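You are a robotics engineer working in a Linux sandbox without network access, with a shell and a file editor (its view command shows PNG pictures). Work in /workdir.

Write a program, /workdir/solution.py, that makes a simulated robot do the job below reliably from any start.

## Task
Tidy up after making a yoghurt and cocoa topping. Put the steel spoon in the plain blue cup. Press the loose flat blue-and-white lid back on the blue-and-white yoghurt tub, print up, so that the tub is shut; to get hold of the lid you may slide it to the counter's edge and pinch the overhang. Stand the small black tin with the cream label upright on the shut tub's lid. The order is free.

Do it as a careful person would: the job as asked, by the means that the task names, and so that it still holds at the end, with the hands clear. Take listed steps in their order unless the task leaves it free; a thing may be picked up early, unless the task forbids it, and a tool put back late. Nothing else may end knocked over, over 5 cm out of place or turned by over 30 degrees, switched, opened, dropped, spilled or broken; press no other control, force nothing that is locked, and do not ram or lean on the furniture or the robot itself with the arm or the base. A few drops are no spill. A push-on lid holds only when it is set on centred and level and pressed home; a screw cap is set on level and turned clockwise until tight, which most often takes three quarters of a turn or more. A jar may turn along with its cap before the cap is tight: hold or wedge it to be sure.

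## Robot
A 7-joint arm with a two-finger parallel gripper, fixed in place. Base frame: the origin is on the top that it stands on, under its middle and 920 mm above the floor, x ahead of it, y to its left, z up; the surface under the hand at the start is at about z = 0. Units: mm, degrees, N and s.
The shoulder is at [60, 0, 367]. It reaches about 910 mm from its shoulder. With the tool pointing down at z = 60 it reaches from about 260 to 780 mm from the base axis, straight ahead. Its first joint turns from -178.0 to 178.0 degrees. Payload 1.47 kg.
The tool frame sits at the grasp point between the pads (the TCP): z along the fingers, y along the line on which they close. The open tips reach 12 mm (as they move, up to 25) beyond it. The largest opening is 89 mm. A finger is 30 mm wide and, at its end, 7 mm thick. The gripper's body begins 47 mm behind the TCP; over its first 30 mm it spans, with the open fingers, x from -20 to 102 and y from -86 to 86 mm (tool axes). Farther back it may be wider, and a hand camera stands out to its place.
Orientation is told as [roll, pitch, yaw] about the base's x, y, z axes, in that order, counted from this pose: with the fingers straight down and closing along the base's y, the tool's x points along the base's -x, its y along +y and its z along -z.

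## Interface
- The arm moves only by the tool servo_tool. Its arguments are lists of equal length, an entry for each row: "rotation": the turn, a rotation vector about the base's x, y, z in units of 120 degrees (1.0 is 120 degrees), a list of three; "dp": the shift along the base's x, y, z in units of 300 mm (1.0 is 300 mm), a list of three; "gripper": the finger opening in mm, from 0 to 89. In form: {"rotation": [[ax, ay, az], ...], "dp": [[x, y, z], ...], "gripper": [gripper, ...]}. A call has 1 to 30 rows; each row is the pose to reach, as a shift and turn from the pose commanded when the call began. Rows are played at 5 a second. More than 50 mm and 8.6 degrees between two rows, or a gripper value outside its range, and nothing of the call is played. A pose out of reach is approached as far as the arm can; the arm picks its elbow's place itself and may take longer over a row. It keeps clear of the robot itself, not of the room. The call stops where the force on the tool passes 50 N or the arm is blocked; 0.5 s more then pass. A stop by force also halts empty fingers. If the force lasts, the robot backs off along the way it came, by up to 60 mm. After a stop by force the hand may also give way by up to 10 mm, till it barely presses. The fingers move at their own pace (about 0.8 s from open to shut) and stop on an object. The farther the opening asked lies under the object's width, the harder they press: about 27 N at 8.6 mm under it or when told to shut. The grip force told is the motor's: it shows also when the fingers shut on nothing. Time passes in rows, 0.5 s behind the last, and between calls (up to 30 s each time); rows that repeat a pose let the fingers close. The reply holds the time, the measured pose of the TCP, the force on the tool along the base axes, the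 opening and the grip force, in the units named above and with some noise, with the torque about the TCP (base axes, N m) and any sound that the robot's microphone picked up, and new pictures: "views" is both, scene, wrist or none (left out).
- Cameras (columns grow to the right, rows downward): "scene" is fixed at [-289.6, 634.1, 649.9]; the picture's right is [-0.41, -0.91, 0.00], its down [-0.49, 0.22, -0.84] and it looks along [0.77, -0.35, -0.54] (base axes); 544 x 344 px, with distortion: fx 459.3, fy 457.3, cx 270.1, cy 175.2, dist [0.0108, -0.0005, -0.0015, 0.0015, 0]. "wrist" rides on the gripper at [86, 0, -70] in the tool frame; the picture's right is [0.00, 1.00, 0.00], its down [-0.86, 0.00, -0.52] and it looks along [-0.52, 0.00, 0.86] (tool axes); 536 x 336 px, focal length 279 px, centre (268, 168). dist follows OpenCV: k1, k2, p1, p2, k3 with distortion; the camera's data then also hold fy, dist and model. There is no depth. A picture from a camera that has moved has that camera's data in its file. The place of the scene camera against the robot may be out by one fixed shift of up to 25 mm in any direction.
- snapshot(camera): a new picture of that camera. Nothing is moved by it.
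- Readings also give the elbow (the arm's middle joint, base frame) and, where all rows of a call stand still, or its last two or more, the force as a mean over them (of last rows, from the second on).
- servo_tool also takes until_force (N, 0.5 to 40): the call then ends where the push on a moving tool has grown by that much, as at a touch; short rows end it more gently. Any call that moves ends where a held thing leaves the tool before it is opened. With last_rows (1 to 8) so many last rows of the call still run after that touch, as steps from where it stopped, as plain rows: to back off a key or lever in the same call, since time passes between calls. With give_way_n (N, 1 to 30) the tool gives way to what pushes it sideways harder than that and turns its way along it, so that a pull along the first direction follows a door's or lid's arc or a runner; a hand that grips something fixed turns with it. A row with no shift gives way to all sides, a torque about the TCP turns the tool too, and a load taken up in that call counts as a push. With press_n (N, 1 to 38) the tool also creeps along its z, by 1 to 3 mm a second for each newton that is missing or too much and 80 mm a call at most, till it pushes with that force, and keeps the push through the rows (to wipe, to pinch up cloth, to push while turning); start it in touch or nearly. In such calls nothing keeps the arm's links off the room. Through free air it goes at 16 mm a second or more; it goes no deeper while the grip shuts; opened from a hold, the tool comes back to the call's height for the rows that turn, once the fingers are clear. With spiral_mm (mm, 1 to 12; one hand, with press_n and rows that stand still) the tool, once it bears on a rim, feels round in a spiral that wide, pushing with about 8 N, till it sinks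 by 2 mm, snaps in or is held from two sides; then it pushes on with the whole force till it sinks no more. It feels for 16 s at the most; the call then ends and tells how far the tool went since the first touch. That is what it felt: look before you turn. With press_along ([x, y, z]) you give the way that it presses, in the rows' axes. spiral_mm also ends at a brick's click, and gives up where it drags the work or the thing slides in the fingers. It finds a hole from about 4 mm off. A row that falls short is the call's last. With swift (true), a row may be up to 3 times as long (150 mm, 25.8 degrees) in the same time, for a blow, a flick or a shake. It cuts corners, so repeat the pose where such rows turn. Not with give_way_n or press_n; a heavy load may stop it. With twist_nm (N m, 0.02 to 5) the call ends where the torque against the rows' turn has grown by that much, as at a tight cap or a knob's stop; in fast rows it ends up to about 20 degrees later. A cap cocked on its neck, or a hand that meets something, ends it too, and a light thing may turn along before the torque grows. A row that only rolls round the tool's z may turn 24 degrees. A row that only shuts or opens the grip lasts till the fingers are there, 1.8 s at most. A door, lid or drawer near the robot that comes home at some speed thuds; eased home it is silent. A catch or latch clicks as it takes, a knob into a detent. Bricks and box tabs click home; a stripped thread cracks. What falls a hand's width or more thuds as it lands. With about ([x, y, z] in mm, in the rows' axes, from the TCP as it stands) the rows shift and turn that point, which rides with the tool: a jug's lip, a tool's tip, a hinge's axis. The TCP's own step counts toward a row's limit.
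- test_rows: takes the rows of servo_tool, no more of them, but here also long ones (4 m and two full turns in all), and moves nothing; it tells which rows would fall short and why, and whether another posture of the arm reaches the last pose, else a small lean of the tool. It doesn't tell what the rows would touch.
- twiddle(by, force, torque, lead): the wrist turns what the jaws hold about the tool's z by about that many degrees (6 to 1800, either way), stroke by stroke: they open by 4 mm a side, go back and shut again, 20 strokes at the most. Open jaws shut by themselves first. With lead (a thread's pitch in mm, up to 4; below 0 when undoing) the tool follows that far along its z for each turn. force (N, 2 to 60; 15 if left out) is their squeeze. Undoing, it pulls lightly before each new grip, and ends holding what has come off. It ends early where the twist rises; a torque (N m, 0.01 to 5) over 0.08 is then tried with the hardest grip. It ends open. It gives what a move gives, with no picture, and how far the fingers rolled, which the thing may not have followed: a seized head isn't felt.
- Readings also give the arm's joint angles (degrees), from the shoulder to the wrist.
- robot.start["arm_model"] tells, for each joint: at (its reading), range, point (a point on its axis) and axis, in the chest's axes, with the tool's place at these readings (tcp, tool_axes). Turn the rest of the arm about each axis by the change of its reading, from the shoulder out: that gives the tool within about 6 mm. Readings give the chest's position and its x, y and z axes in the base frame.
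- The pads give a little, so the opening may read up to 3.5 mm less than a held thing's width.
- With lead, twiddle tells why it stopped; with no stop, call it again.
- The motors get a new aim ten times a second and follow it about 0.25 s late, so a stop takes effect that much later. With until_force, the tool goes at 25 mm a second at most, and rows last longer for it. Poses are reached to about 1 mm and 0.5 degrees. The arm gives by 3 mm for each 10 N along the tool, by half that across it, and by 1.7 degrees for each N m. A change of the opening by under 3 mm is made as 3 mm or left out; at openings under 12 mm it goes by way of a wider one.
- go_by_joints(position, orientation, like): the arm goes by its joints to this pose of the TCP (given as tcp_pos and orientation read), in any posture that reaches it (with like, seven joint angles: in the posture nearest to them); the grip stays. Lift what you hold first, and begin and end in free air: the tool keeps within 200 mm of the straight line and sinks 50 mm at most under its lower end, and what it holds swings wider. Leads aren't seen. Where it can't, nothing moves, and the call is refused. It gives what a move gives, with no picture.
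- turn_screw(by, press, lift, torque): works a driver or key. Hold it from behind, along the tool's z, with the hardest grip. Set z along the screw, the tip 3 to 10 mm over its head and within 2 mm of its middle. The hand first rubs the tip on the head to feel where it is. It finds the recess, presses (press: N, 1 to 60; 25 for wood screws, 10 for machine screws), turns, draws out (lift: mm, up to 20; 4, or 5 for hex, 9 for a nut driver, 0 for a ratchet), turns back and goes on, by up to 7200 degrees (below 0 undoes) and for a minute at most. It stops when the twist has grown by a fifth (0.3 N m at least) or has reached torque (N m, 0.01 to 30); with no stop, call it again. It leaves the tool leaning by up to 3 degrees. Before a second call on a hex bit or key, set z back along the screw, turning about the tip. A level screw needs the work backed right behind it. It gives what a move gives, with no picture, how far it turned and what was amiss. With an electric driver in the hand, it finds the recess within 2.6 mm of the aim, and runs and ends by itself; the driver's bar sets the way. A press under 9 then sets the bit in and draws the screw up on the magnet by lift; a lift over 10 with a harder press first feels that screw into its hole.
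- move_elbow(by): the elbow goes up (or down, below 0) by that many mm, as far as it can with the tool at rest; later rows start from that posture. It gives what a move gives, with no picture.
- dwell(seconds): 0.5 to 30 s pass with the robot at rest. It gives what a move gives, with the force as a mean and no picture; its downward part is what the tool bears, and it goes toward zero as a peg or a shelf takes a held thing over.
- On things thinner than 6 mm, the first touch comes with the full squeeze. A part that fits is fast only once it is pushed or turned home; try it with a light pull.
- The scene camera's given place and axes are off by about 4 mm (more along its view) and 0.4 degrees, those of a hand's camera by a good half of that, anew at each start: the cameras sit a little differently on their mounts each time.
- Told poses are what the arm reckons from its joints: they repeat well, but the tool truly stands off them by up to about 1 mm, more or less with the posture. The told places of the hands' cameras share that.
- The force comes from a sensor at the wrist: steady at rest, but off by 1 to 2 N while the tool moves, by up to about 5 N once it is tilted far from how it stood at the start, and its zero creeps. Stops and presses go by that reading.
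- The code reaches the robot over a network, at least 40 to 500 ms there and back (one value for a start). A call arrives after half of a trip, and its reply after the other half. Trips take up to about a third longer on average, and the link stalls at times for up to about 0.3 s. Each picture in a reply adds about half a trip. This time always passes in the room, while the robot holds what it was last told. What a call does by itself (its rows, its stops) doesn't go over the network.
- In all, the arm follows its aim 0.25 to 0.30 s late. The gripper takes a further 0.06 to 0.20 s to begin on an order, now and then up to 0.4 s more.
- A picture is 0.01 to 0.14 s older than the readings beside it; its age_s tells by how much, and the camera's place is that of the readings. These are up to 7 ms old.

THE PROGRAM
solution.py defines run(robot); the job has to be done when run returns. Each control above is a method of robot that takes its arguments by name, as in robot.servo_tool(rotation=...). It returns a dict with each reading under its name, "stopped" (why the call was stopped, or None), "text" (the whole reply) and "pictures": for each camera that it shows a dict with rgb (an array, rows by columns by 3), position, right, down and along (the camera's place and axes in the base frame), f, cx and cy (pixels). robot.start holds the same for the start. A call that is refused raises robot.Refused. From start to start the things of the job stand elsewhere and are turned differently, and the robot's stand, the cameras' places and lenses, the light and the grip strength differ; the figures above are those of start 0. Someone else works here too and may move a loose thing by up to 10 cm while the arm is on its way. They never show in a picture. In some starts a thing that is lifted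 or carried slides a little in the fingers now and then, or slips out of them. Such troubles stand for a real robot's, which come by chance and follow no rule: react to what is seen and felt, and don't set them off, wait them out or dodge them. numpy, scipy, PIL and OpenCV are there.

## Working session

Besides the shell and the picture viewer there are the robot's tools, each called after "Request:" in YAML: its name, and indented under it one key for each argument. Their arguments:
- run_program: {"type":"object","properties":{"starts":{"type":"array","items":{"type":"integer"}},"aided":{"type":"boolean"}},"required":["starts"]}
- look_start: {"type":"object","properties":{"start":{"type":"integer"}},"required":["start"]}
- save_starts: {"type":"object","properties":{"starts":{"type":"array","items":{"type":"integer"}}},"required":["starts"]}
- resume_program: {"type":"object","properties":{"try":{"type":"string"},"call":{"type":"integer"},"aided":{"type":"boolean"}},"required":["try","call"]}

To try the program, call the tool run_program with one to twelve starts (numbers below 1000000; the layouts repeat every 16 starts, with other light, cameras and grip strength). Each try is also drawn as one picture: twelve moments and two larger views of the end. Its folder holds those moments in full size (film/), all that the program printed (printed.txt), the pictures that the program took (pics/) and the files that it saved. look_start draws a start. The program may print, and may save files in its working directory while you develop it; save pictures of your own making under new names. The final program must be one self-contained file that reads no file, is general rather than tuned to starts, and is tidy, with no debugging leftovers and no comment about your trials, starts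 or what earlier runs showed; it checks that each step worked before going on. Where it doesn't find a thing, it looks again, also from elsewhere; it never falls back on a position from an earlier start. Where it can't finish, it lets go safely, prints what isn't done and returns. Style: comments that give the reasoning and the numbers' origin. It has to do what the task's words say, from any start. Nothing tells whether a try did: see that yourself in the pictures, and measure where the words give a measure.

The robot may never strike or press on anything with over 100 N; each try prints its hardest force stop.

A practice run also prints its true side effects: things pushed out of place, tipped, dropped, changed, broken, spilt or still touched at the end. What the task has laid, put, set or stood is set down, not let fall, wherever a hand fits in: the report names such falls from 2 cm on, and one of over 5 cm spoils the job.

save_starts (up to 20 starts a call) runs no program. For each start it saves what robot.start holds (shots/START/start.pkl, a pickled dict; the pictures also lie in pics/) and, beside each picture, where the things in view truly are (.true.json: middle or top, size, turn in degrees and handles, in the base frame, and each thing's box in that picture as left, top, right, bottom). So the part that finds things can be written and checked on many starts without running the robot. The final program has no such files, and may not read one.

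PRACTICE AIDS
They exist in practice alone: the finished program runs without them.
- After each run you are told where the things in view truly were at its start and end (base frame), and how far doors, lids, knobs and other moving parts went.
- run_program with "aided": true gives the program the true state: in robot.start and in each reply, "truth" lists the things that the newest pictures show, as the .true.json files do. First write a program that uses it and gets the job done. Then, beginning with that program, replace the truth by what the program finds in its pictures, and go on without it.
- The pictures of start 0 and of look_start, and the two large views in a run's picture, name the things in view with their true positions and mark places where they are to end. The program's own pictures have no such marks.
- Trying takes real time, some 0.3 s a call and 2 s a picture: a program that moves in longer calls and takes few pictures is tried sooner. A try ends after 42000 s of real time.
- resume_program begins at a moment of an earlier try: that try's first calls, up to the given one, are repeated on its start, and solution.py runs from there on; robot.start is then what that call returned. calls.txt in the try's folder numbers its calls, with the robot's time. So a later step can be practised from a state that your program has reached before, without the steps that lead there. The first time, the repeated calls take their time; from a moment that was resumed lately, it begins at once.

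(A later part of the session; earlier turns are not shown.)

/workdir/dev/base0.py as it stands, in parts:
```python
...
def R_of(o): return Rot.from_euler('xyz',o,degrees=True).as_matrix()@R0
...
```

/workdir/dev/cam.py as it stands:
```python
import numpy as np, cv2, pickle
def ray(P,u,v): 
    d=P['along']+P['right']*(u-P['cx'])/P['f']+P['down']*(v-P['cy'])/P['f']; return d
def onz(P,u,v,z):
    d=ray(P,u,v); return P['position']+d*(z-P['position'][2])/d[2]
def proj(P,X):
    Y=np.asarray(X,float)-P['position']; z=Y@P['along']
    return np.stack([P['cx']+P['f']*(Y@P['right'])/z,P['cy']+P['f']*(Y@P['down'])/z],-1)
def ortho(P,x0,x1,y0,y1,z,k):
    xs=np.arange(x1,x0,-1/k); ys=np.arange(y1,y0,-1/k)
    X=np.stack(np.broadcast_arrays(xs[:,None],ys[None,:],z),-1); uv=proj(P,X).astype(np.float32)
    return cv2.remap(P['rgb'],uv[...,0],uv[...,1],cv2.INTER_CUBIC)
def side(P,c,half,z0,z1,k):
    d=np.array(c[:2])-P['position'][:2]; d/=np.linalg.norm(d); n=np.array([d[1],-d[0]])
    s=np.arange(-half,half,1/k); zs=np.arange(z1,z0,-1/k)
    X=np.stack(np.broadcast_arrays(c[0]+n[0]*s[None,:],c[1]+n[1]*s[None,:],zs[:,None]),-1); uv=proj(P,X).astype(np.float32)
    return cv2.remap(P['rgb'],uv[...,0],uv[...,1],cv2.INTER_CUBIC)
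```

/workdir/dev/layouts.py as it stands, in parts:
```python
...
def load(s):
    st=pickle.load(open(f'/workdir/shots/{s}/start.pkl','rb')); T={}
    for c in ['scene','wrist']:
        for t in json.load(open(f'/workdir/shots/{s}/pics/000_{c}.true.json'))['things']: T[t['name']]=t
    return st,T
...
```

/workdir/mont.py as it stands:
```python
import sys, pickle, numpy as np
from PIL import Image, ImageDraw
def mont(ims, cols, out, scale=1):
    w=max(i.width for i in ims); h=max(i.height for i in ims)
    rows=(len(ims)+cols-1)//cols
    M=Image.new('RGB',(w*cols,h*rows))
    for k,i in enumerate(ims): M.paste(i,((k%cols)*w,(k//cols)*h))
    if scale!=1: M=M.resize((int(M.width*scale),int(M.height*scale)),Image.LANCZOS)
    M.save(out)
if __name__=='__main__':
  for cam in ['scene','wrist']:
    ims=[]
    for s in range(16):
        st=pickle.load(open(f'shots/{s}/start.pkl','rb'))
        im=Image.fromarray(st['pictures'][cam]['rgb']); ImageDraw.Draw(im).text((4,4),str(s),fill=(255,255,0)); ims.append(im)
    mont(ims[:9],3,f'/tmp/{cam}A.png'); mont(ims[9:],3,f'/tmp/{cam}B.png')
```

Request:
run_program:
  starts: [0]
  aided: true

```text
start 0: the program ran to its end; ended at 57 s after 33 calls; force stops 0; side effects: taste spoon is still touched; picture: runs/025_start0/film.png
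truly, at the start (base frame, mm): cupping spoon middle [341.0, 403.0, 7.0], turned 175.0 degrees; bean cup middle [405.0, 171.0, 43.0], turned 25.0 degrees; dairy tub middle [487.0, 679.0, 55.0], turned -76.0 degrees; cocoa tin middle [606.0, 583.0, 43.0], turned 169.0 degrees; lid middle [330.0, 532.0, 5.0], turned -90.0 degrees; kettle lid middle [616.0, 96.0, 215.0], turned to -0.0 degrees (shut 0.0, open 82.0); kettle middle [625.0, 69.0, 114.0], turned -70.0 degrees; cocoa tin lid middle [606.0, 583.0, 100.0], turned 169.0 degrees; coffee box middle [750.0, 302.0, 85.0], turned -98.0 degrees; kettle base middle [614.0, 99.0, 12.0], turned -70.0 degrees
truly, at the end (base frame, mm): cupping spoon middle [376.0, 399.0, 186.0], turned -157.0 degrees; bean cup middle [405.0, 171.0, 43.0], turned 25.0 degrees; dairy tub middle [487.0, 679.0, 55.0], turned -76.0 degrees; cocoa tin middle [607.0, 582.0, 43.0], turned 169.0 degrees; lid middle [330.0, 532.0, 5.0], turned -90.0 degrees; cocoa tin lid middle [607.0, 582.0, 100.0], turned 169.0 degrees; coffee box middle [750.0, 302.0, 85.0], turned -98.0 degrees; kettle middle [625.0, 69.0, 114.0], turned -70.0 degrees; kettle base middle [614.0, 99.0, 12.0], turned -70.0 degrees
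truly, parts that move: kettle lid turns from 0 (shut) to 82 (open) degrees: -0 at the start, -0 to -0 on the way, -0 at the end; bottle fridge door turns from 0 (shut) to 100 (open) degrees: 0 at the start, 0 to 0 on the way, 0 at the end; kettle switch turns from 0 (shut) to 14 (open) degrees: -0 at the start, -0 to -0 on the way, -0 at the end
at [600.1, 578.4, 57.9] F [-0.5, 0.0, 0.8] w 88.8 0.0  
grip [599.7, 578.7, 58.1] F [-0.7, 0.6, 3.4] w 69.2 26.7  {'mean force': [-0.73, 0.02, 2.05]}
    cocoa tin ([607.0, 583.0, 43.0], 'tilt', 0, [0.0, 85.0], 169.0)
    cocoa tin lid ([607.0, 583.0, 100.0], 'tilt', 0, [85.0, 115.0], 169.0)
lift [599.4, 577.9, 157.9] F [-0.3, 0.2, -0.2] w 69.2 26.7  
    cocoa tin ([607.0, 582.0, 142.0], 'tilt', 0, [100.0, 185.0], 169.0)
    cocoa tin lid ([607.0, 582.0, 200.0], 'tilt', 0, [185.0, 215.0], 169.0)
down [600.1, 578.6, 57.8] F [-0.3, -0.2, 1.2] w 69.2 26.3 stopped in row 8: the force on the tool  {'stopped in row 8': "the force on the tool changed by as much as was asked; the commanded pose now lies on the row's line, as far along as the tool got"}
 [542.0, 537.5, 128.1] F [-0.4, 0.4, 1.1] w 88.4 0.0  
    cocoa tin ([607.0, 582.0, 43.0], 'tilt', 0, [0.0, 85.0], 169.0)
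    cocoa tin lid ([607.0, 582.0, 100.0], 'tilt', 0, [85.0, 115.0], 169.0)
touch [377.3, 400.2, 25.7] F [-0.1, -0.4, 0.9] w 29.6 0.0 stopped in row 8: the force on the tool  {'stopped in row 8': "the force on the tool changed by as much as was asked; the commanded pose now lies on the row's line, as far along as the tool got"}
grip [377.0, 399.7, 26.7] F [0.0, 0.2, 0.4] w 4.0 24.2  {'mean force': [0.0, 0.13, 0.23]}
lift [376.8, 399.9, 227.2] F [-0.2, 0.2, -0.3] w 4.0 24.4  
    cupping spoon ([341.0, 403.0, 208.0], 'tilt', 0, [200.0, 216.0], 175.0)
    cupping spoon ([376.0, 399.0, 186.0], 'tilt', 60, [108.0, 264.0], -157.0)
 [376.2, 399.8, 226.5] F [-0.7, -0.1, 0.7] w 4.0 24.5
```

```bash
cd /workdir; cat > /tmp/t.py <<'E'
import sys; sys.path[:0]=['/workdir/dev','/workdir']
from cam import *
from base0 import R_of
from PIL import Image
from mont import mont
l=pickle.load(open('/workdir/runs/025_start0/log.pkl','rb'))
def tv(e,ax,k=2):
    P=e[2]['pictures']['scene']; p=np.array(e[3]); R=R_of(e[4]); print(e[5])
    s=np.arange(-130,130,1/k); zs=np.arange(-280,40,1/k)
    X=p+s[None,:,None]*R[:,ax]+zs[:,None,None]*R[:,2]; uv=proj(P,X).astype(np.float32)
    im=cv2.remap(P['rgb'],uv[...,0],uv[...,1],cv2.INTER_CUBIC); im=(255*(im/255.)**0.6).astype(np.uint8)
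    for i in range(0,im.shape[0],20*k): im[i,::4]=(0,255,0)
    for i in range(10*k,im.shape[1],20*k): im[::4,i]=(0,255,0)
    im[280*k,:]=(255,0,0); im[:,130*k]=(255,0,0)
    return Image.fromarray(im)
def im(i): return Image.fromarray(l[i][2]['pictures'][l[i][1]]['rgb'])
def col(a,b):
    M=Image.new('RGB',(540,680)); M.paste(a,(0,0)); M.paste(b,(0,340)); return M
mont([tv(l[0],1),tv(l[1],0),col(im(2),im(6))],3,'/tmp/a.png')
E
python3 /tmp/t.py
```

```text
[89.1, 4.4, 4.2, 113.9, -0.5, 61.9, 117.8]
[83.5, 4.4, 9.9, 113.9, -1.0, 61.9, 28.3]
```

View /tmp/a.png

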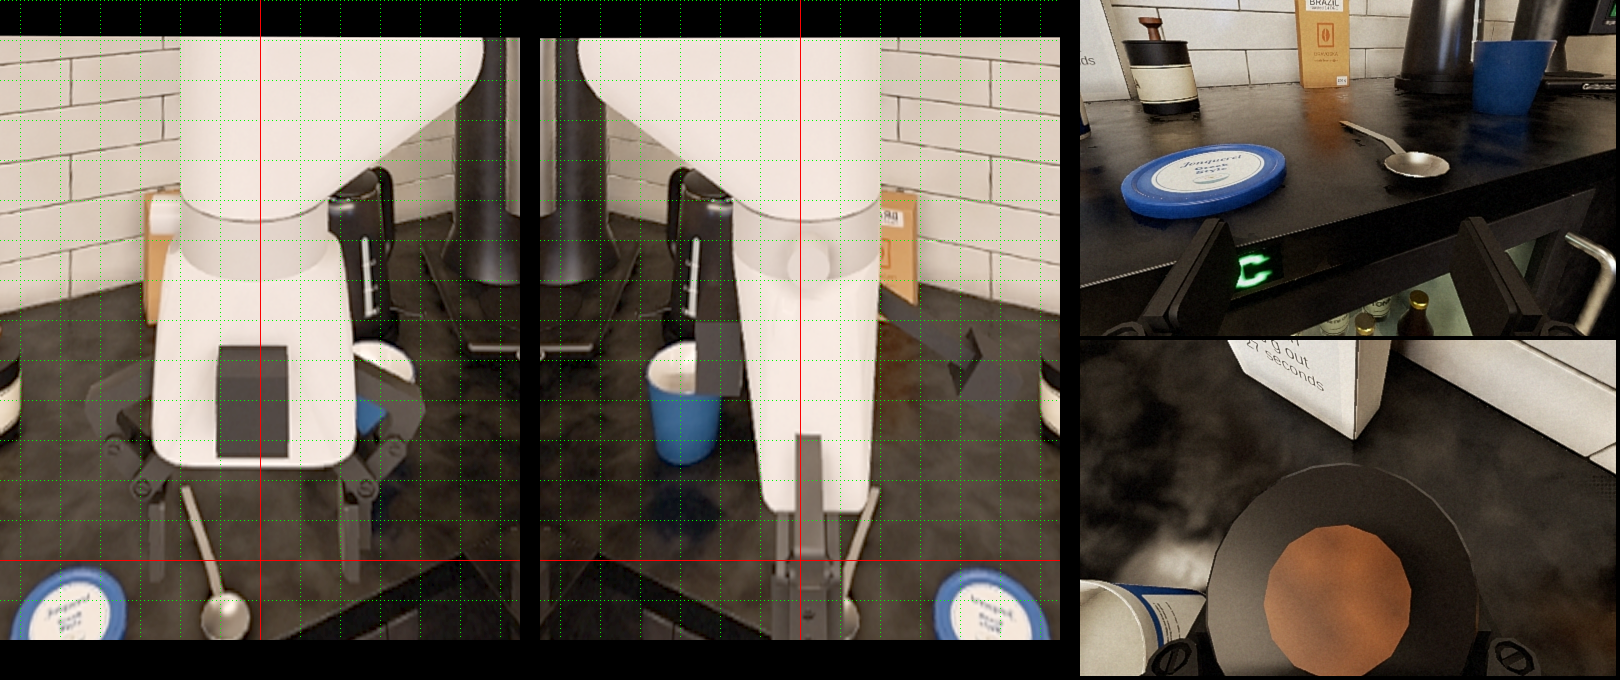

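```bash
cd /workdir; cat > /tmp/t.py <<'E'
import sys; sys.path[:0]=['/workdir/dev','/workdir']
from cam import *
from layouts import *
from PIL import Image
from mont import mont
def g(P,x0,x1,y0,y1,z,k):
    im=ortho(P,x0,x1,y0,y1,z,k); im=(255*(im/255.)**0.45).astype(np.uint8)
    for x in range(-1000,1000,100):
        i=int((x1-x)*k); j=int((y1-x)*k)
        if 0<=i<im.shape[0]: im[i,::3]=(255,0,0) if x==0 else (0,255,0)
        if 0<=j<im.shape[1]: im[::3,j]=(255,0,0) if x==0 else (0,255,0)
    return Image.fromarray(im)
S=lambda s:load(s)[0]['pictures']['scene']
mont([g(S(12),-300,300,-300,300,100,.8),g(S(6),-300,300,-300,300,100,.8),g(S(6),-300,900,-300,900,0,.4)],3,'/tmp/a.png')
E
python3 /tmp/t.py
```

```text
(no output)
```

View /tmp/a.png

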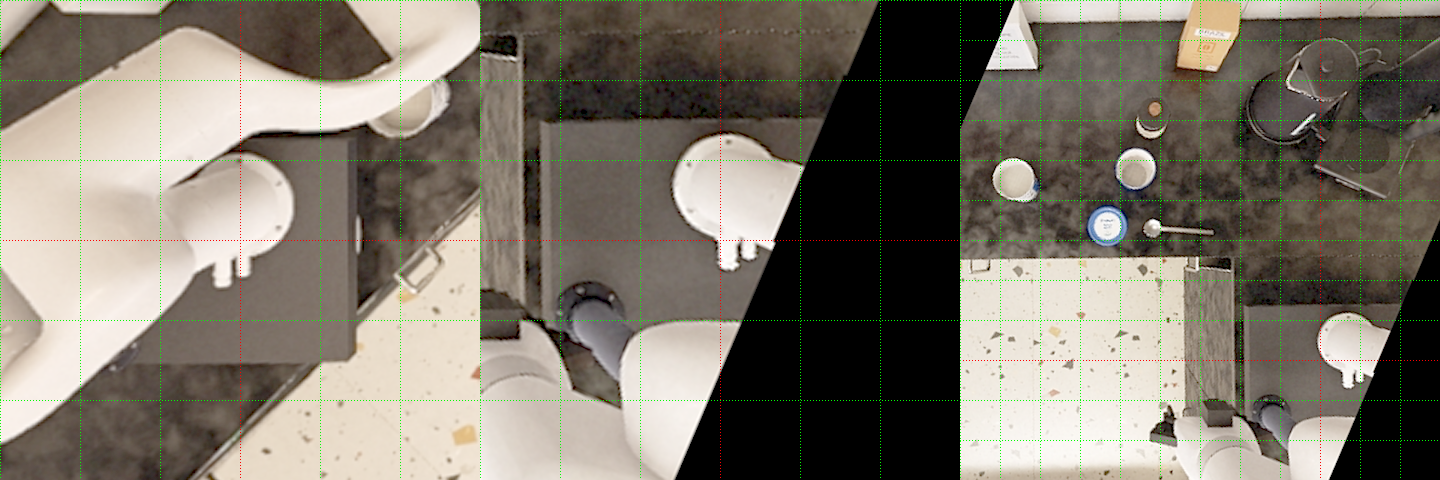

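```bash
cd /workdir; ls; ls dev runs; cat dev/base0.py dev/kin0.py dev/cam.py dev/layouts.py dev/showlog.py mont.py
```

```text
dev
mont.py
pics
runs
shots
solution.py
start0
dev:
base0.py
cam.py
kin0.py
layouts.py
showlog.py

runs:
002_start0
003_start0
004_start0
005_start0
006_start0
007_start0
008_start0
009_start0
010_start0
011_start0
012_start0
013_start0
014_start0
015_start0
016_start0
017_start0
018_start0
019_start0
020_start0
021_start0
022_start0
023_start0
024_start0
025_start0
import numpy as np, cv2, pickle, time
from scipy.spatial.transform import Rotation as Rot
R0=np.diag([-1.,1.,-1.])
def R_of(o): return Rot.from_euler('xyz',o,degrees=True).as_matrix()@R0
def ori_of(R): return Rot.from_matrix(R@R0).as_euler('xyz',degrees=True)
def unit(v): v=np.asarray(v,float); return v/np.linalg.norm(v)
def tool(az,tilt):
    "fingers lean tilt deg from straight down towards azimuth az; camera on the az/upper side"
    a,t=np.radians(az),np.radians(tilt)
    d=np.array([np.cos(a),np.sin(a),0]); up=np.array([0,0,1.])
    z=np.sin(t)*d-np.cos(t)*up; x=np.cos(t)*d+np.sin(t)*up
    return np.column_stack([x,np.cross(z,x),z])
class Arm:
    def __init__(s,robot):
        s.r=robot; s.last=robot.start; s.p=np.array(s.last['tcp_pos']); s.R=R_of(s.last['orientation']); s.g=min(89,s.last['gripper_width']); s.n=0; s.log=[]
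    def sync(s): s.p=np.array(s.last['tcp_pos']); s.R=R_of(s.last['orientation'])
    def show(s,tag=''):
        l=s.last; print(tag,l['tcp_pos'],'F',l['ft_force'],'w',l['gripper_width'],l['finger_force'],(l['stopped'] or '')[:40],{k:v for k,v in l.items() if k not in KNOWN} or '')
    def move(s,p=None,R=None,g=None,step=40,astep=7.5,hold=0,**kw):
        p=s.p if p is None else np.asarray(p,float); R=s.R if R is None else R
        if g is not None: s.g=g
        rv=Rot.from_matrix(R@s.R.T).as_rotvec(); d=p-s.p
        n=int(max(1,np.ceil(np.linalg.norm(d)/step),np.ceil(np.degrees(np.linalg.norm(rv))/astep)))
        fr=[(i+1)/n for i in range(n)]+[1]*hold; f0=0
        while fr:
            c,fr=fr[:30],fr[30:]
            s.last=s.r.servo_tool(rotation=[list(np.degrees(rv)*(f-f0)/120) for f in c],dp=[list(d*(f-f0)/300) for f in c],gripper=[s.g]*len(c),**kw)
            f0=c[-1]
            if s.last['stopped']: s.sync(); return s.last
        s.p,s.R=p,R
        if 'press_n' in kw: s.sync()
        return s.last
    def joints(s,p,R,like=None):
        kw={} if like is None else {'like':list(like)}
        s.last=s.r.go_by_joints(position=list(map(float,p)),orientation=list(map(float,ori_of(R))),**kw); s.sync(); return s.last
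    def snap(s,cam='wrist',tag=''):
        r=s.r.snapshot(camera=cam); s.log.append((tag,cam,r)); pickle.dump(s.log,open('log.pkl','wb')); return r
def truth(r,name):
    t=r['truth']
    if isinstance(t,dict): t=t.get('things',t)
    for x in t:
        if x['name']==name: return x
def flat(az,side):
    "fingers level, pointing to azimuth az, closing vertically; camera to the left (side=1) or right"
    a=np.radians(az); z=np.array([np.cos(a),np.sin(a),0]); x=side*np.array([-np.sin(a),np.cos(a),0])
    return np.column_stack([x,np.cross(z,x),z])
def pt(a,*names,cam='scene'):
    r=a.snap(cam)
    for n in names:
        t=truth(r,n); print('   ',n,t and (t['centre'],'tilt',t['tilt'],t['foot_top_z'],t['yaw']))
    t=truth(r,names[0]); return t and np.array(t['centre'])

KNOWN=['stopped', 'text', 't', 'tcp_pos', 'orientation', 'ft_force', 'wrist_torque', 'gripper_width', 'finger_force', 'joint angles', 'elbow', "joints allow a turn about the tool's z of", 'chest position', 'chest axes', 'truth', 'pictures']
def resumed(robot,g):
    a=Arm.__new__(Arm); a.r=robot; a.log=[]; a.last=robot.dwell(seconds=0.5); a.sync(); a.g=g; return a
class Kin:
    def __init__(s,start):
        m=start['arm_model']; C=np.array(start['chest axes'],float).T; o=np.array(start['chest position'],float)
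        s.q0=np.radians(m['at']); s.lim=np.radians(m['range'])
        s.pt=np.array(m['point'])@C.T+o; s.ax=np.array(m['axis'])@C.T; s.ax/=np.linalg.norm(s.ax,axis=1)[:,None]
        s.tcp=C@m['tcp']+o; s.R=Rot.from_matrix(C@np.array(m['tool_axes']).T).as_matrix()
        s.K=np.array([np.cross(np.eye(3),a) for a in s.ax]); s.K2=s.K@s.K
    def fk(s,q):
        N=len(q); R=np.tile(np.eye(3),(N,1,1)); t=np.zeros((N,3)); P=np.empty((N,7,3)); A=np.empty((N,7,3))
        for i in range(7):
            P[:,i]=R@s.pt[i]+t; A[:,i]=R@s.ax[i]
            d=(q[:,i]-s.q0[i])[:,None,None]
            R=R@(np.eye(3)+np.sin(d)*s.K[i]+(1-np.cos(d))*s.K2[i]); t=P[:,i]-R@s.pt[i]
        return R@s.tcp+t,R@s.R,P,A
    def ik(s,q,p,R,n=60):
        q=q.copy(); L=200.
        for _ in range(n):
            t,Rc,P,A=s.fk(q)
            e=np.hstack([(p-t)/L,Rot.from_matrix(R@Rc.transpose(0,2,1)).as_rotvec()])
            J=np.concatenate([np.cross(A,t[:,None]-P)/L,A],2)
            dq=(J@np.linalg.solve(J.transpose(0,2,1)@J+0.003*np.eye(6),e[...,None]))[...,0]
            dq*=np.minimum(1,0.4/np.maximum(np.abs(dq).max(1,keepdims=True),1e-9))
            q=np.clip(q+dq,s.lim[:,0],s.lim[:,1])
        return q,np.linalg.norm(e,axis=1)*L
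    def sols(s,p,R):
        az=np.arctan2(p[1],p[0]-60)
        Q=np.array([[az-j3*.6,.7,j3,1.6,j5,j6,j7] for j3 in(-.6,0,.6) for j5 in(-2.4,-1.2,0,1.2,2.4) for j6 in(-.8,1.) for j7 in(-2,0,2)])
        q,e=s.ik(Q,p,R); q=q[e<.5]
        return q
import numpy as np, cv2, pickle
def ray(P,u,v): 
    d=P['along']+P['right']*(u-P['cx'])/P['f']+P['down']*(v-P['cy'])/P['f']; return d
def onz(P,u,v,z):
    d=ray(P,u,v); return P['position']+d*(z-P['position'][2])/d[2]
def proj(P,X):
    Y=np.asarray(X,float)-P['position']; z=Y@P['along']
    return np.stack([P['cx']+P['f']*(Y@P['right'])/z,P['cy']+P['f']*(Y@P['down'])/z],-1)
def ortho(P,x0,x1,y0,y1,z,k):
    xs=np.arange(x1,x0,-1/k); ys=np.arange(y1,y0,-1/k)
    X=np.stack(np.broadcast_arrays(xs[:,None],ys[None,:],z),-1); uv=proj(P,X).astype(np.float32)
    return cv2.remap(P['rgb'],uv[...,0],uv[...,1],cv2.INTER_CUBIC)
def side(P,c,half,z0,z1,k):
    d=np.array(c[:2])-P['position'][:2]; d/=np.linalg.norm(d); n=np.array([d[1],-d[0]])
    s=np.arange(-half,half,1/k); zs=np.arange(z1,z0,-1/k)
    X=np.stack(np.broadcast_arrays(c[0]+n[0]*s[None,:],c[1]+n[1]*s[None,:],zs[:,None]),-1); uv=proj(P,X).astype(np.float32)
    return cv2.remap(P['rgb'],uv[...,0],uv[...,1],cv2.INTER_CUBIC)
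import json,pickle,numpy as np,cv2
def load(s):
    st=pickle.load(open(f'/workdir/shots/{s}/start.pkl','rb')); T={}
    for c in ['scene','wrist']:
        for t in json.load(open(f'/workdir/shots/{s}/pics/000_{c}.true.json'))['things']: T[t['name']]=t
    return st,T
def frame(s):
    st,T=load(s)
    a=np.radians(T['lid']['yaw']+90); Rm=np.array([[np.cos(a),np.sin(a)],[-np.sin(a),np.cos(a)]])
    if 'coffee box' in T: b=np.array(T['coffee box']['centre'][:2])
    else:
        P=st['pictures']['scene']; h=cv2.cvtColor(P['rgb'],cv2.COLOR_RGB2HSV)
        m=((h[...,0]>7)&(h[...,0]<22)&(h[...,1]>140)&(h[...,2]>100)).astype(np.uint8)
        n,l,stt,c=cv2.connectedComponentsWithStats(m); k=1+np.argmax(stt[1:,4]); u,v=c[k]
        d=P['along']+P['right']*(u-P['cx'])/P['f']+P['down']*(v-P['cy'])/P['f']
        b=(P['position']+d*(95-P['position'][2])/d[2])[:2]
    off=np.array([330,0])-[(Rm@T['lid']['centre'][:2])[0],0]; off[1]=302-(Rm@b)[1]
    return T,Rm,off,b
if __name__=='__main__':
    im=np.full((4*400,4*420,3),255,np.uint8)
    for s in range(16):
        T,Rm,off,b=frame(s); f=lambda p:Rm@np.array(p[:2])+off
        print(s,'base',f([0,0]).round(),'boxx',f(b)[0].round(),*[f"{n.split()[-1]} {f(T[n]['centre']).round()}" for n in['lid','dairy tub','cocoa tin','bean cup','cupping spoon']], T['cupping spoon']['yaw']-T['lid']['yaw']-90)
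        o=np.array([(s%4)*420,(s//4)*400]); k=0.3
        px=lambda p:tuple(int(x) for x in o+np.array([(950-p[1])*k,(950-p[0])*k]))
        cv2.line(im,px([260,950]),px([260,150]),(0,0,0)); 
        for n,r,c in[('lid',49,(255,0,0)),('dairy tub',45,(255,150,0)),('cocoa tin',37,(0,0,0)),('bean cup',45,(0,150,0))]: cv2.circle(im,px(f(T[n]['centre'])),int(r*k),c,2)
        y=np.radians(T['cupping spoon']['yaw']); c=np.array(T['cupping spoon']['centre'][:2]); d=np.array([np.cos(y),np.sin(y)])
        cv2.line(im,px(f(c-86*d)),px(f(c+86*d)),(120,120,120),2); cv2.circle(im,px(f(c+68*d)),5,(120,120,120),-1)
        cv2.circle(im,px(f([0,0])),8,(0,0,255),1); cv2.circle(im,px(f([60,0])),19,(0,0,255),2)
        cv2.circle(im,px([614,99]),27,(90,90,90),-1); cv2.rectangle(im,px([719,252]),px([781,352]),(0,140,255),-1); cv2.rectangle(im,px([725,660]),px([775,800]),(200,200,200),-1)
        cv2.putText(im,str(s),tuple(o+[5,20]),0,0.7,(0,0,0),2); cv2.rectangle(im,tuple(o),tuple(o+[420,400]),(0,0,0))
    cv2.imwrite('/tmp/a.png',cv2.resize(im,None,fx=.8,fy=.8,interpolation=cv2.INTER_AREA))
import sys,pickle
sys.path.insert(0,'/workdir')
from mont import mont
from PIL import Image, ImageDraw
log=pickle.load(open(sys.argv[1]+'/log.pkl','rb'))
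sel=[int(x) for x in sys.argv[2].split(',')] if len(sys.argv)>2 and sys.argv[2]!='all' else range(len(log))
ims=[]
for i in sel:
    tag,cam,r=log[i][:3]
    im=Image.fromarray(r['pictures'][cam]['rgb']); ImageDraw.Draw(im).text((4,4),f'{i} {tag}',fill=(255,255,0)); ims.append(im)
mont(ims,int(sys.argv[3]) if len(sys.argv)>3 else 3,'/tmp/a.png',float(sys.argv[4]) if len(sys.argv)>4 else 1)
import sys, pickle, numpy as np
from PIL import Image, ImageDraw
def mont(ims, cols, out, scale=1):
    w=max(i.width for i in ims); h=max(i.height for i in ims)
    rows=(len(ims)+cols-1)//cols
    M=Image.new('RGB',(w*cols,h*rows))
    for k,i in enumerate(ims): M.paste(i,((k%cols)*w,(k//cols)*h))
    if scale!=1: M=M.resize((int(M.width*scale),int(M.height*scale)),Image.LANCZOS)
    M.save(out)
if __name__=='__main__':
  for cam in ['scene','wrist']:
    ims=[]
    for s in range(16):
        st=pickle.load(open(f'shots/{s}/start.pkl','rb'))
        im=Image.fromarray(st['pictures'][cam]['rgb']); ImageDraw.Draw(im).text((4,4),str(s),fill=(255,255,0)); ims.append(im)
    mont(ims[:9],3,f'/tmp/{cam}A.png'); mont(ims[9:],3,f'/tmp/{cam}B.png')
```

```bash
cd /workdir; cat solution.py; cat shots/0/pics/*wrist*.true.json | head -120
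```

```text
import numpy as np, cv2, pickle, time
from scipy.spatial.transform import Rotation as Rot
R0=np.diag([-1.,1.,-1.])
def R_of(o): return Rot.from_euler('xyz',o,degrees=True).as_matrix()@R0
def ori_of(R): return Rot.from_matrix(R@R0).as_euler('xyz',degrees=True)
def unit(v): v=np.asarray(v,float); return v/np.linalg.norm(v)
def tool(az,tilt):
    "fingers lean tilt deg from straight down towards azimuth az; camera on the az/upper side"
    a,t=np.radians(az),np.radians(tilt)
    d=np.array([np.cos(a),np.sin(a),0]); up=np.array([0,0,1.])
    z=np.sin(t)*d-np.cos(t)*up; x=np.cos(t)*d+np.sin(t)*up
    return np.column_stack([x,np.cross(z,x),z])
class Arm:
    def __init__(s,robot):
        s.r=robot; s.last=robot.start; s.p=np.array(s.last['tcp_pos']); s.R=R_of(s.last['orientation']); s.g=min(89,s.last['gripper_width']); s.n=0; s.log=[]
    def sync(s): s.p=np.array(s.last['tcp_pos']); s.R=R_of(s.last['orientation'])
    def show(s,tag=''):
        l=s.last; print(tag,l['tcp_pos'],'F',l['ft_force'],'w',l['gripper_width'],l['finger_force'],(l['stopped'] or '')[:40],{k:v for k,v in l.items() if k not in KNOWN} or '')
    def move(s,p=None,R=None,g=None,step=40,astep=7.5,hold=0,**kw):
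        p=s.p if p is None else np.asarray(p,float); R=s.R if R is None else R
        if g is not None: s.g=g
        rv=Rot.from_matrix(R@s.R.T).as_rotvec(); d=p-s.p
        n=int(max(1,np.ceil(np.linalg.norm(d)/step),np.ceil(np.degrees(np.linalg.norm(rv))/astep)))
        fr=[(i+1)/n for i in range(n)]+[1]*hold; f0=0
        while fr:
            c,fr=fr[:30],fr[30:]
            s.last=s.r.servo_tool(rotation=[list(np.degrees(rv)*(f-f0)/120) for f in c],dp=[list(d*(f-f0)/300) for f in c],gripper=[s.g]*len(c),**kw)
            f0=c[-1]
            if s.last['stopped']: s.sync(); return s.last
        s.p,s.R=p,R
        if 'press_n' in kw: s.sync()
        return s.last
    def joints(s,p,R,like=None):
        kw={} if like is None else {'like':list(like)}
        s.last=s.r.go_by_joints(position=list(map(float,p)),orientation=list(map(float,ori_of(R))),**kw); s.sync(); return s.last
    def snap(s,cam='wrist',tag=''):
        r=s.r.snapshot(camera=cam); s.log.append((tag,cam,r)); pickle.dump(s.log,open('log.pkl','wb')); return r
def truth(r,name):
    t=r['truth']
    if isinstance(t,dict): t=t.get('things',t)
    for x in t:
        if x['name']==name: return x
def flat(az,side):
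    "fingers level, pointing to azimuth az, closing vertically; camera to the left (side=1) or right"
    a=np.radians(az); z=np.array([np.cos(a),np.sin(a),0]); x=side*np.array([-np.sin(a),np.cos(a),0])
    return np.column_stack([x,np.cross(z,x),z])
def pt(a,*names,cam='scene'):
    r=a.snap(cam)
    for n in names:
        t=truth(r,n); print('   ',n,t and (t['centre'],'tilt',t['tilt'],t['foot_top_z'],t['yaw']))
    t=truth(r,names[0]); return t and np.array(t['centre'])

KNOWN=['stopped', 'text', 't', 'tcp_pos', 'orientation', 'ft_force', 'wrist_torque', 'gripper_width', 'finger_force', 'joint angles', 'elbow', "joints allow a turn about the tool's z of", 'chest position', 'chest axes', 'truth', 'pictures']
def resumed(robot,g):
    a=Arm.__new__(Arm); a.r=robot; a.log=[]; a.last=robot.dwell(seconds=0.5); a.sync(); a.g=g; return a
class Kin:
    def __init__(s,start):
        m=start['arm_model']; C=np.array(start['chest axes'],float).T; o=np.array(start['chest position'],float)
        s.q0=np.radians(m['at']); s.lim=np.radians(m['range'])
        s.pt=np.array(m['point'])@C.T+o; s.ax=np.array(m['axis'])@C.T; s.ax/=np.linalg.norm(s.ax,axis=1)[:,None]
        s.tcp=C@m['tcp']+o; s.R=Rot.from_matrix(C@np.array(m['tool_axes']).T).as_matrix()
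        s.K=np.array([np.cross(np.eye(3),a) for a in s.ax]); s.K2=s.K@s.K
    def fk(s,q):
        N=len(q); R=np.tile(np.eye(3),(N,1,1)); t=np.zeros((N,3)); P=np.empty((N,7,3)); A=np.empty((N,7,3))
        for i in range(7):
            P[:,i]=R@s.pt[i]+t; A[:,i]=R@s.ax[i]
            d=(q[:,i]-s.q0[i])[:,None,None]
            R=R@(np.eye(3)+np.sin(d)*s.K[i]+(1-np.cos(d))*s.K2[i]); t=P[:,i]-R@s.pt[i]
        return R@s.tcp+t,R@s.R,P,A
    def ik(s,q,p,R,n=60):
        q=q.copy(); L=200.
        for _ in range(n):
            t,Rc,P,A=s.fk(q)
            e=np.hstack([(p-t)/L,Rot.from_matrix(R@Rc.transpose(0,2,1)).as_rotvec()])
            J=np.concatenate([np.cross(A,t[:,None]-P)/L,A],2)
            dq=(J@np.linalg.solve(J.transpose(0,2,1)@J+0.003*np.eye(6),e[...,None]))[...,0]
            dq*=np.minimum(1,0.4/np.maximum(np.abs(dq).max(1,keepdims=True),1e-9))
            q=np.clip(q+dq,s.lim[:,0],s.lim[:,1])
        return q,np.linalg.norm(e,axis=1)*L
    def sols(s,p,R):
        az=np.arctan2(p[1],p[0]-60)
        Q=np.array([[az-j3*.6,.7,j3,1.6,j5,j6,j7] for j3 in(-.6,0,.6) for j5 in(-2.4,-1.2,0,1.2,2.4) for j6 in(-.8,1.) for j7 in(-2,0,2)])
        q,e=s.ik(Q,p,R); q=q[e<.5]
        return q
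def run(robot):
    a=Arm(robot); k=Kin(robot.start)
    S=robot.start['pictures']['scene']; al=S['along']; az=np.degrees(np.arctan2(al[1],al[0]))
    def go(p,R):
        q=k.sols(np.array(p,float),R); q=q[np.argmin(np.abs(q[:,2])+.3*np.abs(q[:,4])+.1*np.abs(q[:,6])+(q[:,5]<0))]
        a.joints(p,R,like=np.degrees(q))
    for y in (0,90):
        go(S['position']+al*480+S['down']*90,Rot.from_rotvec(S['right']*np.radians(0)).as_matrix()@tool(az+y,0)); r=a.snap('scene'); a.log[-1]=a.log[-1]+(a.last['tcp_pos'],a.last['orientation'],a.last['joint angles'])
    go([300,400,300],tool(50,20)); go([200,480,150],tool(-20,80)); a.move([215,490,-15],tool(-25,100)); a.snap(); a.move([215,490,250],tool(-20,70))
    T=np.array([606,583,0.]); R=tool(35,45); d=unit(R[:,2]*[1,1,0])
    G=T-d*8+[0,0,57]
    go(G-R[:,2]*150+[0,0,50],R); a.move(G-R[:,2]*80); a.snap(); a.move(G,step=10); a.show('at'); a.snap()
    a.move(g=0,hold=5); a.show('grip'); pt(a,'cocoa tin','cocoa tin lid',cam='wrist')
    a.move(a.p+[0,0,100],step=20); a.show('lift'); pt(a,'cocoa tin','cocoa tin lid',cam='wrist'); a.snap('scene')
    a.move(a.p-[0,0,90],step=20); a.move(a.p-[0,0,20],step=2,until_force=2); a.show('down'); a.move(g=89,hold=4); a.move(a.p-R[:,2]*100); a.show(); pt(a,'cocoa tin','cocoa tin lid',cam='wrist')
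    # spoon
    c=np.array([341,403,0.]); u=np.array([np.cos(np.radians(-5)),np.sin(np.radians(-5)),0]); R=tool(-5,0)
    go(c+u*36+[0,0,200],R); a.move(c+u*36+[0,0,50],g=30); a.move(c+u*36+[0,0,15],step=4,until_force=2); a.show('touch'); a.move(a.p+[0,0,1.0],g=0,hold=6); a.show('grip'); a.snap()
    a.move(a.p+[0,0,200],step=20); a.show('lift'); pt(a,'cupping spoon',cam='wrist')
    a.move(R=tool(23,60)); pt(a,'cupping spoon'); a.show()
    pickle.dump(a.log,open('log.pkl','wb'))
{"time_s": 0.0, "things": [{"name": "cupping spoon", "centre": [341.0, 403.0, 7.0], "size": [172.0, 36.0, 15.0], "yaw": 175.0, "tilt": 0, "foot_top_z": [-1.0, 15.0], "box": [321, 0, 339, 64]}, {"name": "bean cup", "centre": [405.0, 171.0, 43.0], "size": [92.0, 88.0, 85.0], "yaw": 25.0, "tilt": 0, "foot_top_z": [0.0, 85.0], "box": [101, 15, 190, 99]}, {"name": "dairy tub", "centre": [487.0, 679.0, 55.0], "size": [90.0, 90.0, 109.0], "yaw": -76.0, "tilt": 0, "foot_top_z": [0.0, 109.0], "box": [477, 80, 536, 161]}, {"name": "cocoa tin", "centre": [606.0, 583.0, 43.0], "size": [70.0, 70.0, 85.0], "yaw": 169.0, "tilt": 0, "foot_top_z": [0.0, 85.0], "box": [399, 151, 461, 205]}, {"name": "lid", "centre": [330.0, 532.0, 5.0], "size": [98.0, 98.0, 10.0], "yaw": -90.0, "tilt": 0, "foot_top_z": [0.0, 10.0], "box": [399, 0, 470, 26]}, {"name": "kettle lid", "centre": [616.0, 96.0, 215.0], "handles": [[610.0, 111.0, 238.0]], "moves": "turns", "axis": [0.94, 0.34, 0.0], "pivot": [635.0, 41.0, 215.0], "now": -0.0, "shut_open": [0.0, 82.0], "box": [22, 236, 102, 303]}, {"name": "kettle", "centre": [625.0, 69.0, 114.0], "size": [219.0, 156.0, 196.0], "yaw": -70.0, "tilt": 0, "foot_top_z": [16.0, 212.0], "handles": [[657.0, -19.0, 129.0]], "box": [8, 139, 190, 290]}, {"name": "cocoa tin lid", "centre": [606.0,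 583.0, 100.0], "size": [74.0, 74.0, 30.0], "yaw": 169.0, "tilt": 0, "foot_top_z": [85.0, 115.0], "box": [420, 178, 472, 217]}, {"name": "coffee box", "centre": [750.0, 302.0, 85.0], "size": [100.0, 62.0, 170.0], "yaw": -98.0, "tilt": 0, "foot_top_z": [0.0, 170.0], "box": [227, 216, 296, 321]}, {"name": "kettle base", "centre": [614.0, 99.0, 12.0], "size": [179.0, 179.0, 23.0], "yaw": -70.0, "tilt": 0, "foot_top_z": [0.0, 23.0], "box": [89, 128, 199, 215]}]}
```

```bash
cd /workdir; python mont.py; python dev/layouts.py; cp /tmp/a.png /tmp/lay.png
```

```text
0 base [0. 0.] boxx 750.0 lid [330. 532.] tub [487. 679.] tin [606. 583.] cup [405. 171.] spoon [341. 403.] 175.0
1 base [ 0. -1.] boxx 750.0 lid [330. 532.] tub [470. 504.] tin [750. 418.] cup [612. 501.] spoon [422. 370.] 27.0
2 base [  0. -84.] boxx 744.0 lid [330. 553.] tub [475. 647.] tin [615. 533.] cup [614. 384.] spoon [320. 362.] -309.0
3 base [ -0. -16.] boxx 750.0 lid [330. 543.] tub [426. 717.] tin [726. 517.] cup [465. 360.] spoon [322. 384.] -72.0
4 base [  0. -14.] boxx 764.0 lid [330. 524.] tub [479. 622.] tin [518. 454.] cup [596. 328.] spoon [329. 358.] -141.0
5 base [  0. -28.] boxx 748.0 lid [330. 513.] tub [438. 670.] tin [722. 422.] cup [403. 315.] spoon [548. 440.] 175.0
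6 base [ 0. -2.] boxx 765.0 lid [330. 531.] tub [430. 739.] tin [580. 422.] cup [455. 464.] spoon [318. 354.] 86.0
7 base [ 0. 68.] boxx 740.0 lid [330. 539.] tub [421. 724.] tin [786. 487.] cup [538. 471.] spoon [370. 399.] -90.0
8 base [   0. -117.] boxx 747.0 lid [330. 515.] tub [358. 674.] tin [658. 525.] cup [475. 411.] spoon [302. 313.] 137.0
9 base [ -0. -36.] boxx 745.0 lid [330. 532.] tub [329. 678.] tin [705. 518.] cup [621. 319.] spoon [363. 326.] 48.0
10 base [-42. -61.] boxx 773.0 lid [330. 538.] tub [459. 605.] tin [624. 550.] cup [497. 404.] spoon [340. 350.] 124.0
11 base [400. 967.] boxx 753.0 lid [330. 540.] tub [474. 612.] tin [617. 507.] cup [436. 153.] spoon [370. 400.] -90.0
12 base [400. 935.] boxx 750.0 lid [330. 533.] tub [396. 663.] tin [738. 594.] cup [575. 404.] spoon [346. 384.] 45.0
13 base [ 0. 65.] boxx 747.0 lid [330. 534.] tub [448. 722.] tin [747. 496.] cup [547. 424.] spoon [370. 394.] -90.0
14 base [  -0. -112.] boxx 740.0 lid [330. 542.] tub [406. 665.] tin [630. 287.] cup [516. 469.] spoon [408. 344.] 100.0
15 base [ 29. -64.] boxx 773.0 lid [330. 536.] tub [462. 478.] tin [763. 427.] cup [595. 329.] spoon [385. 338.] 185.0
```

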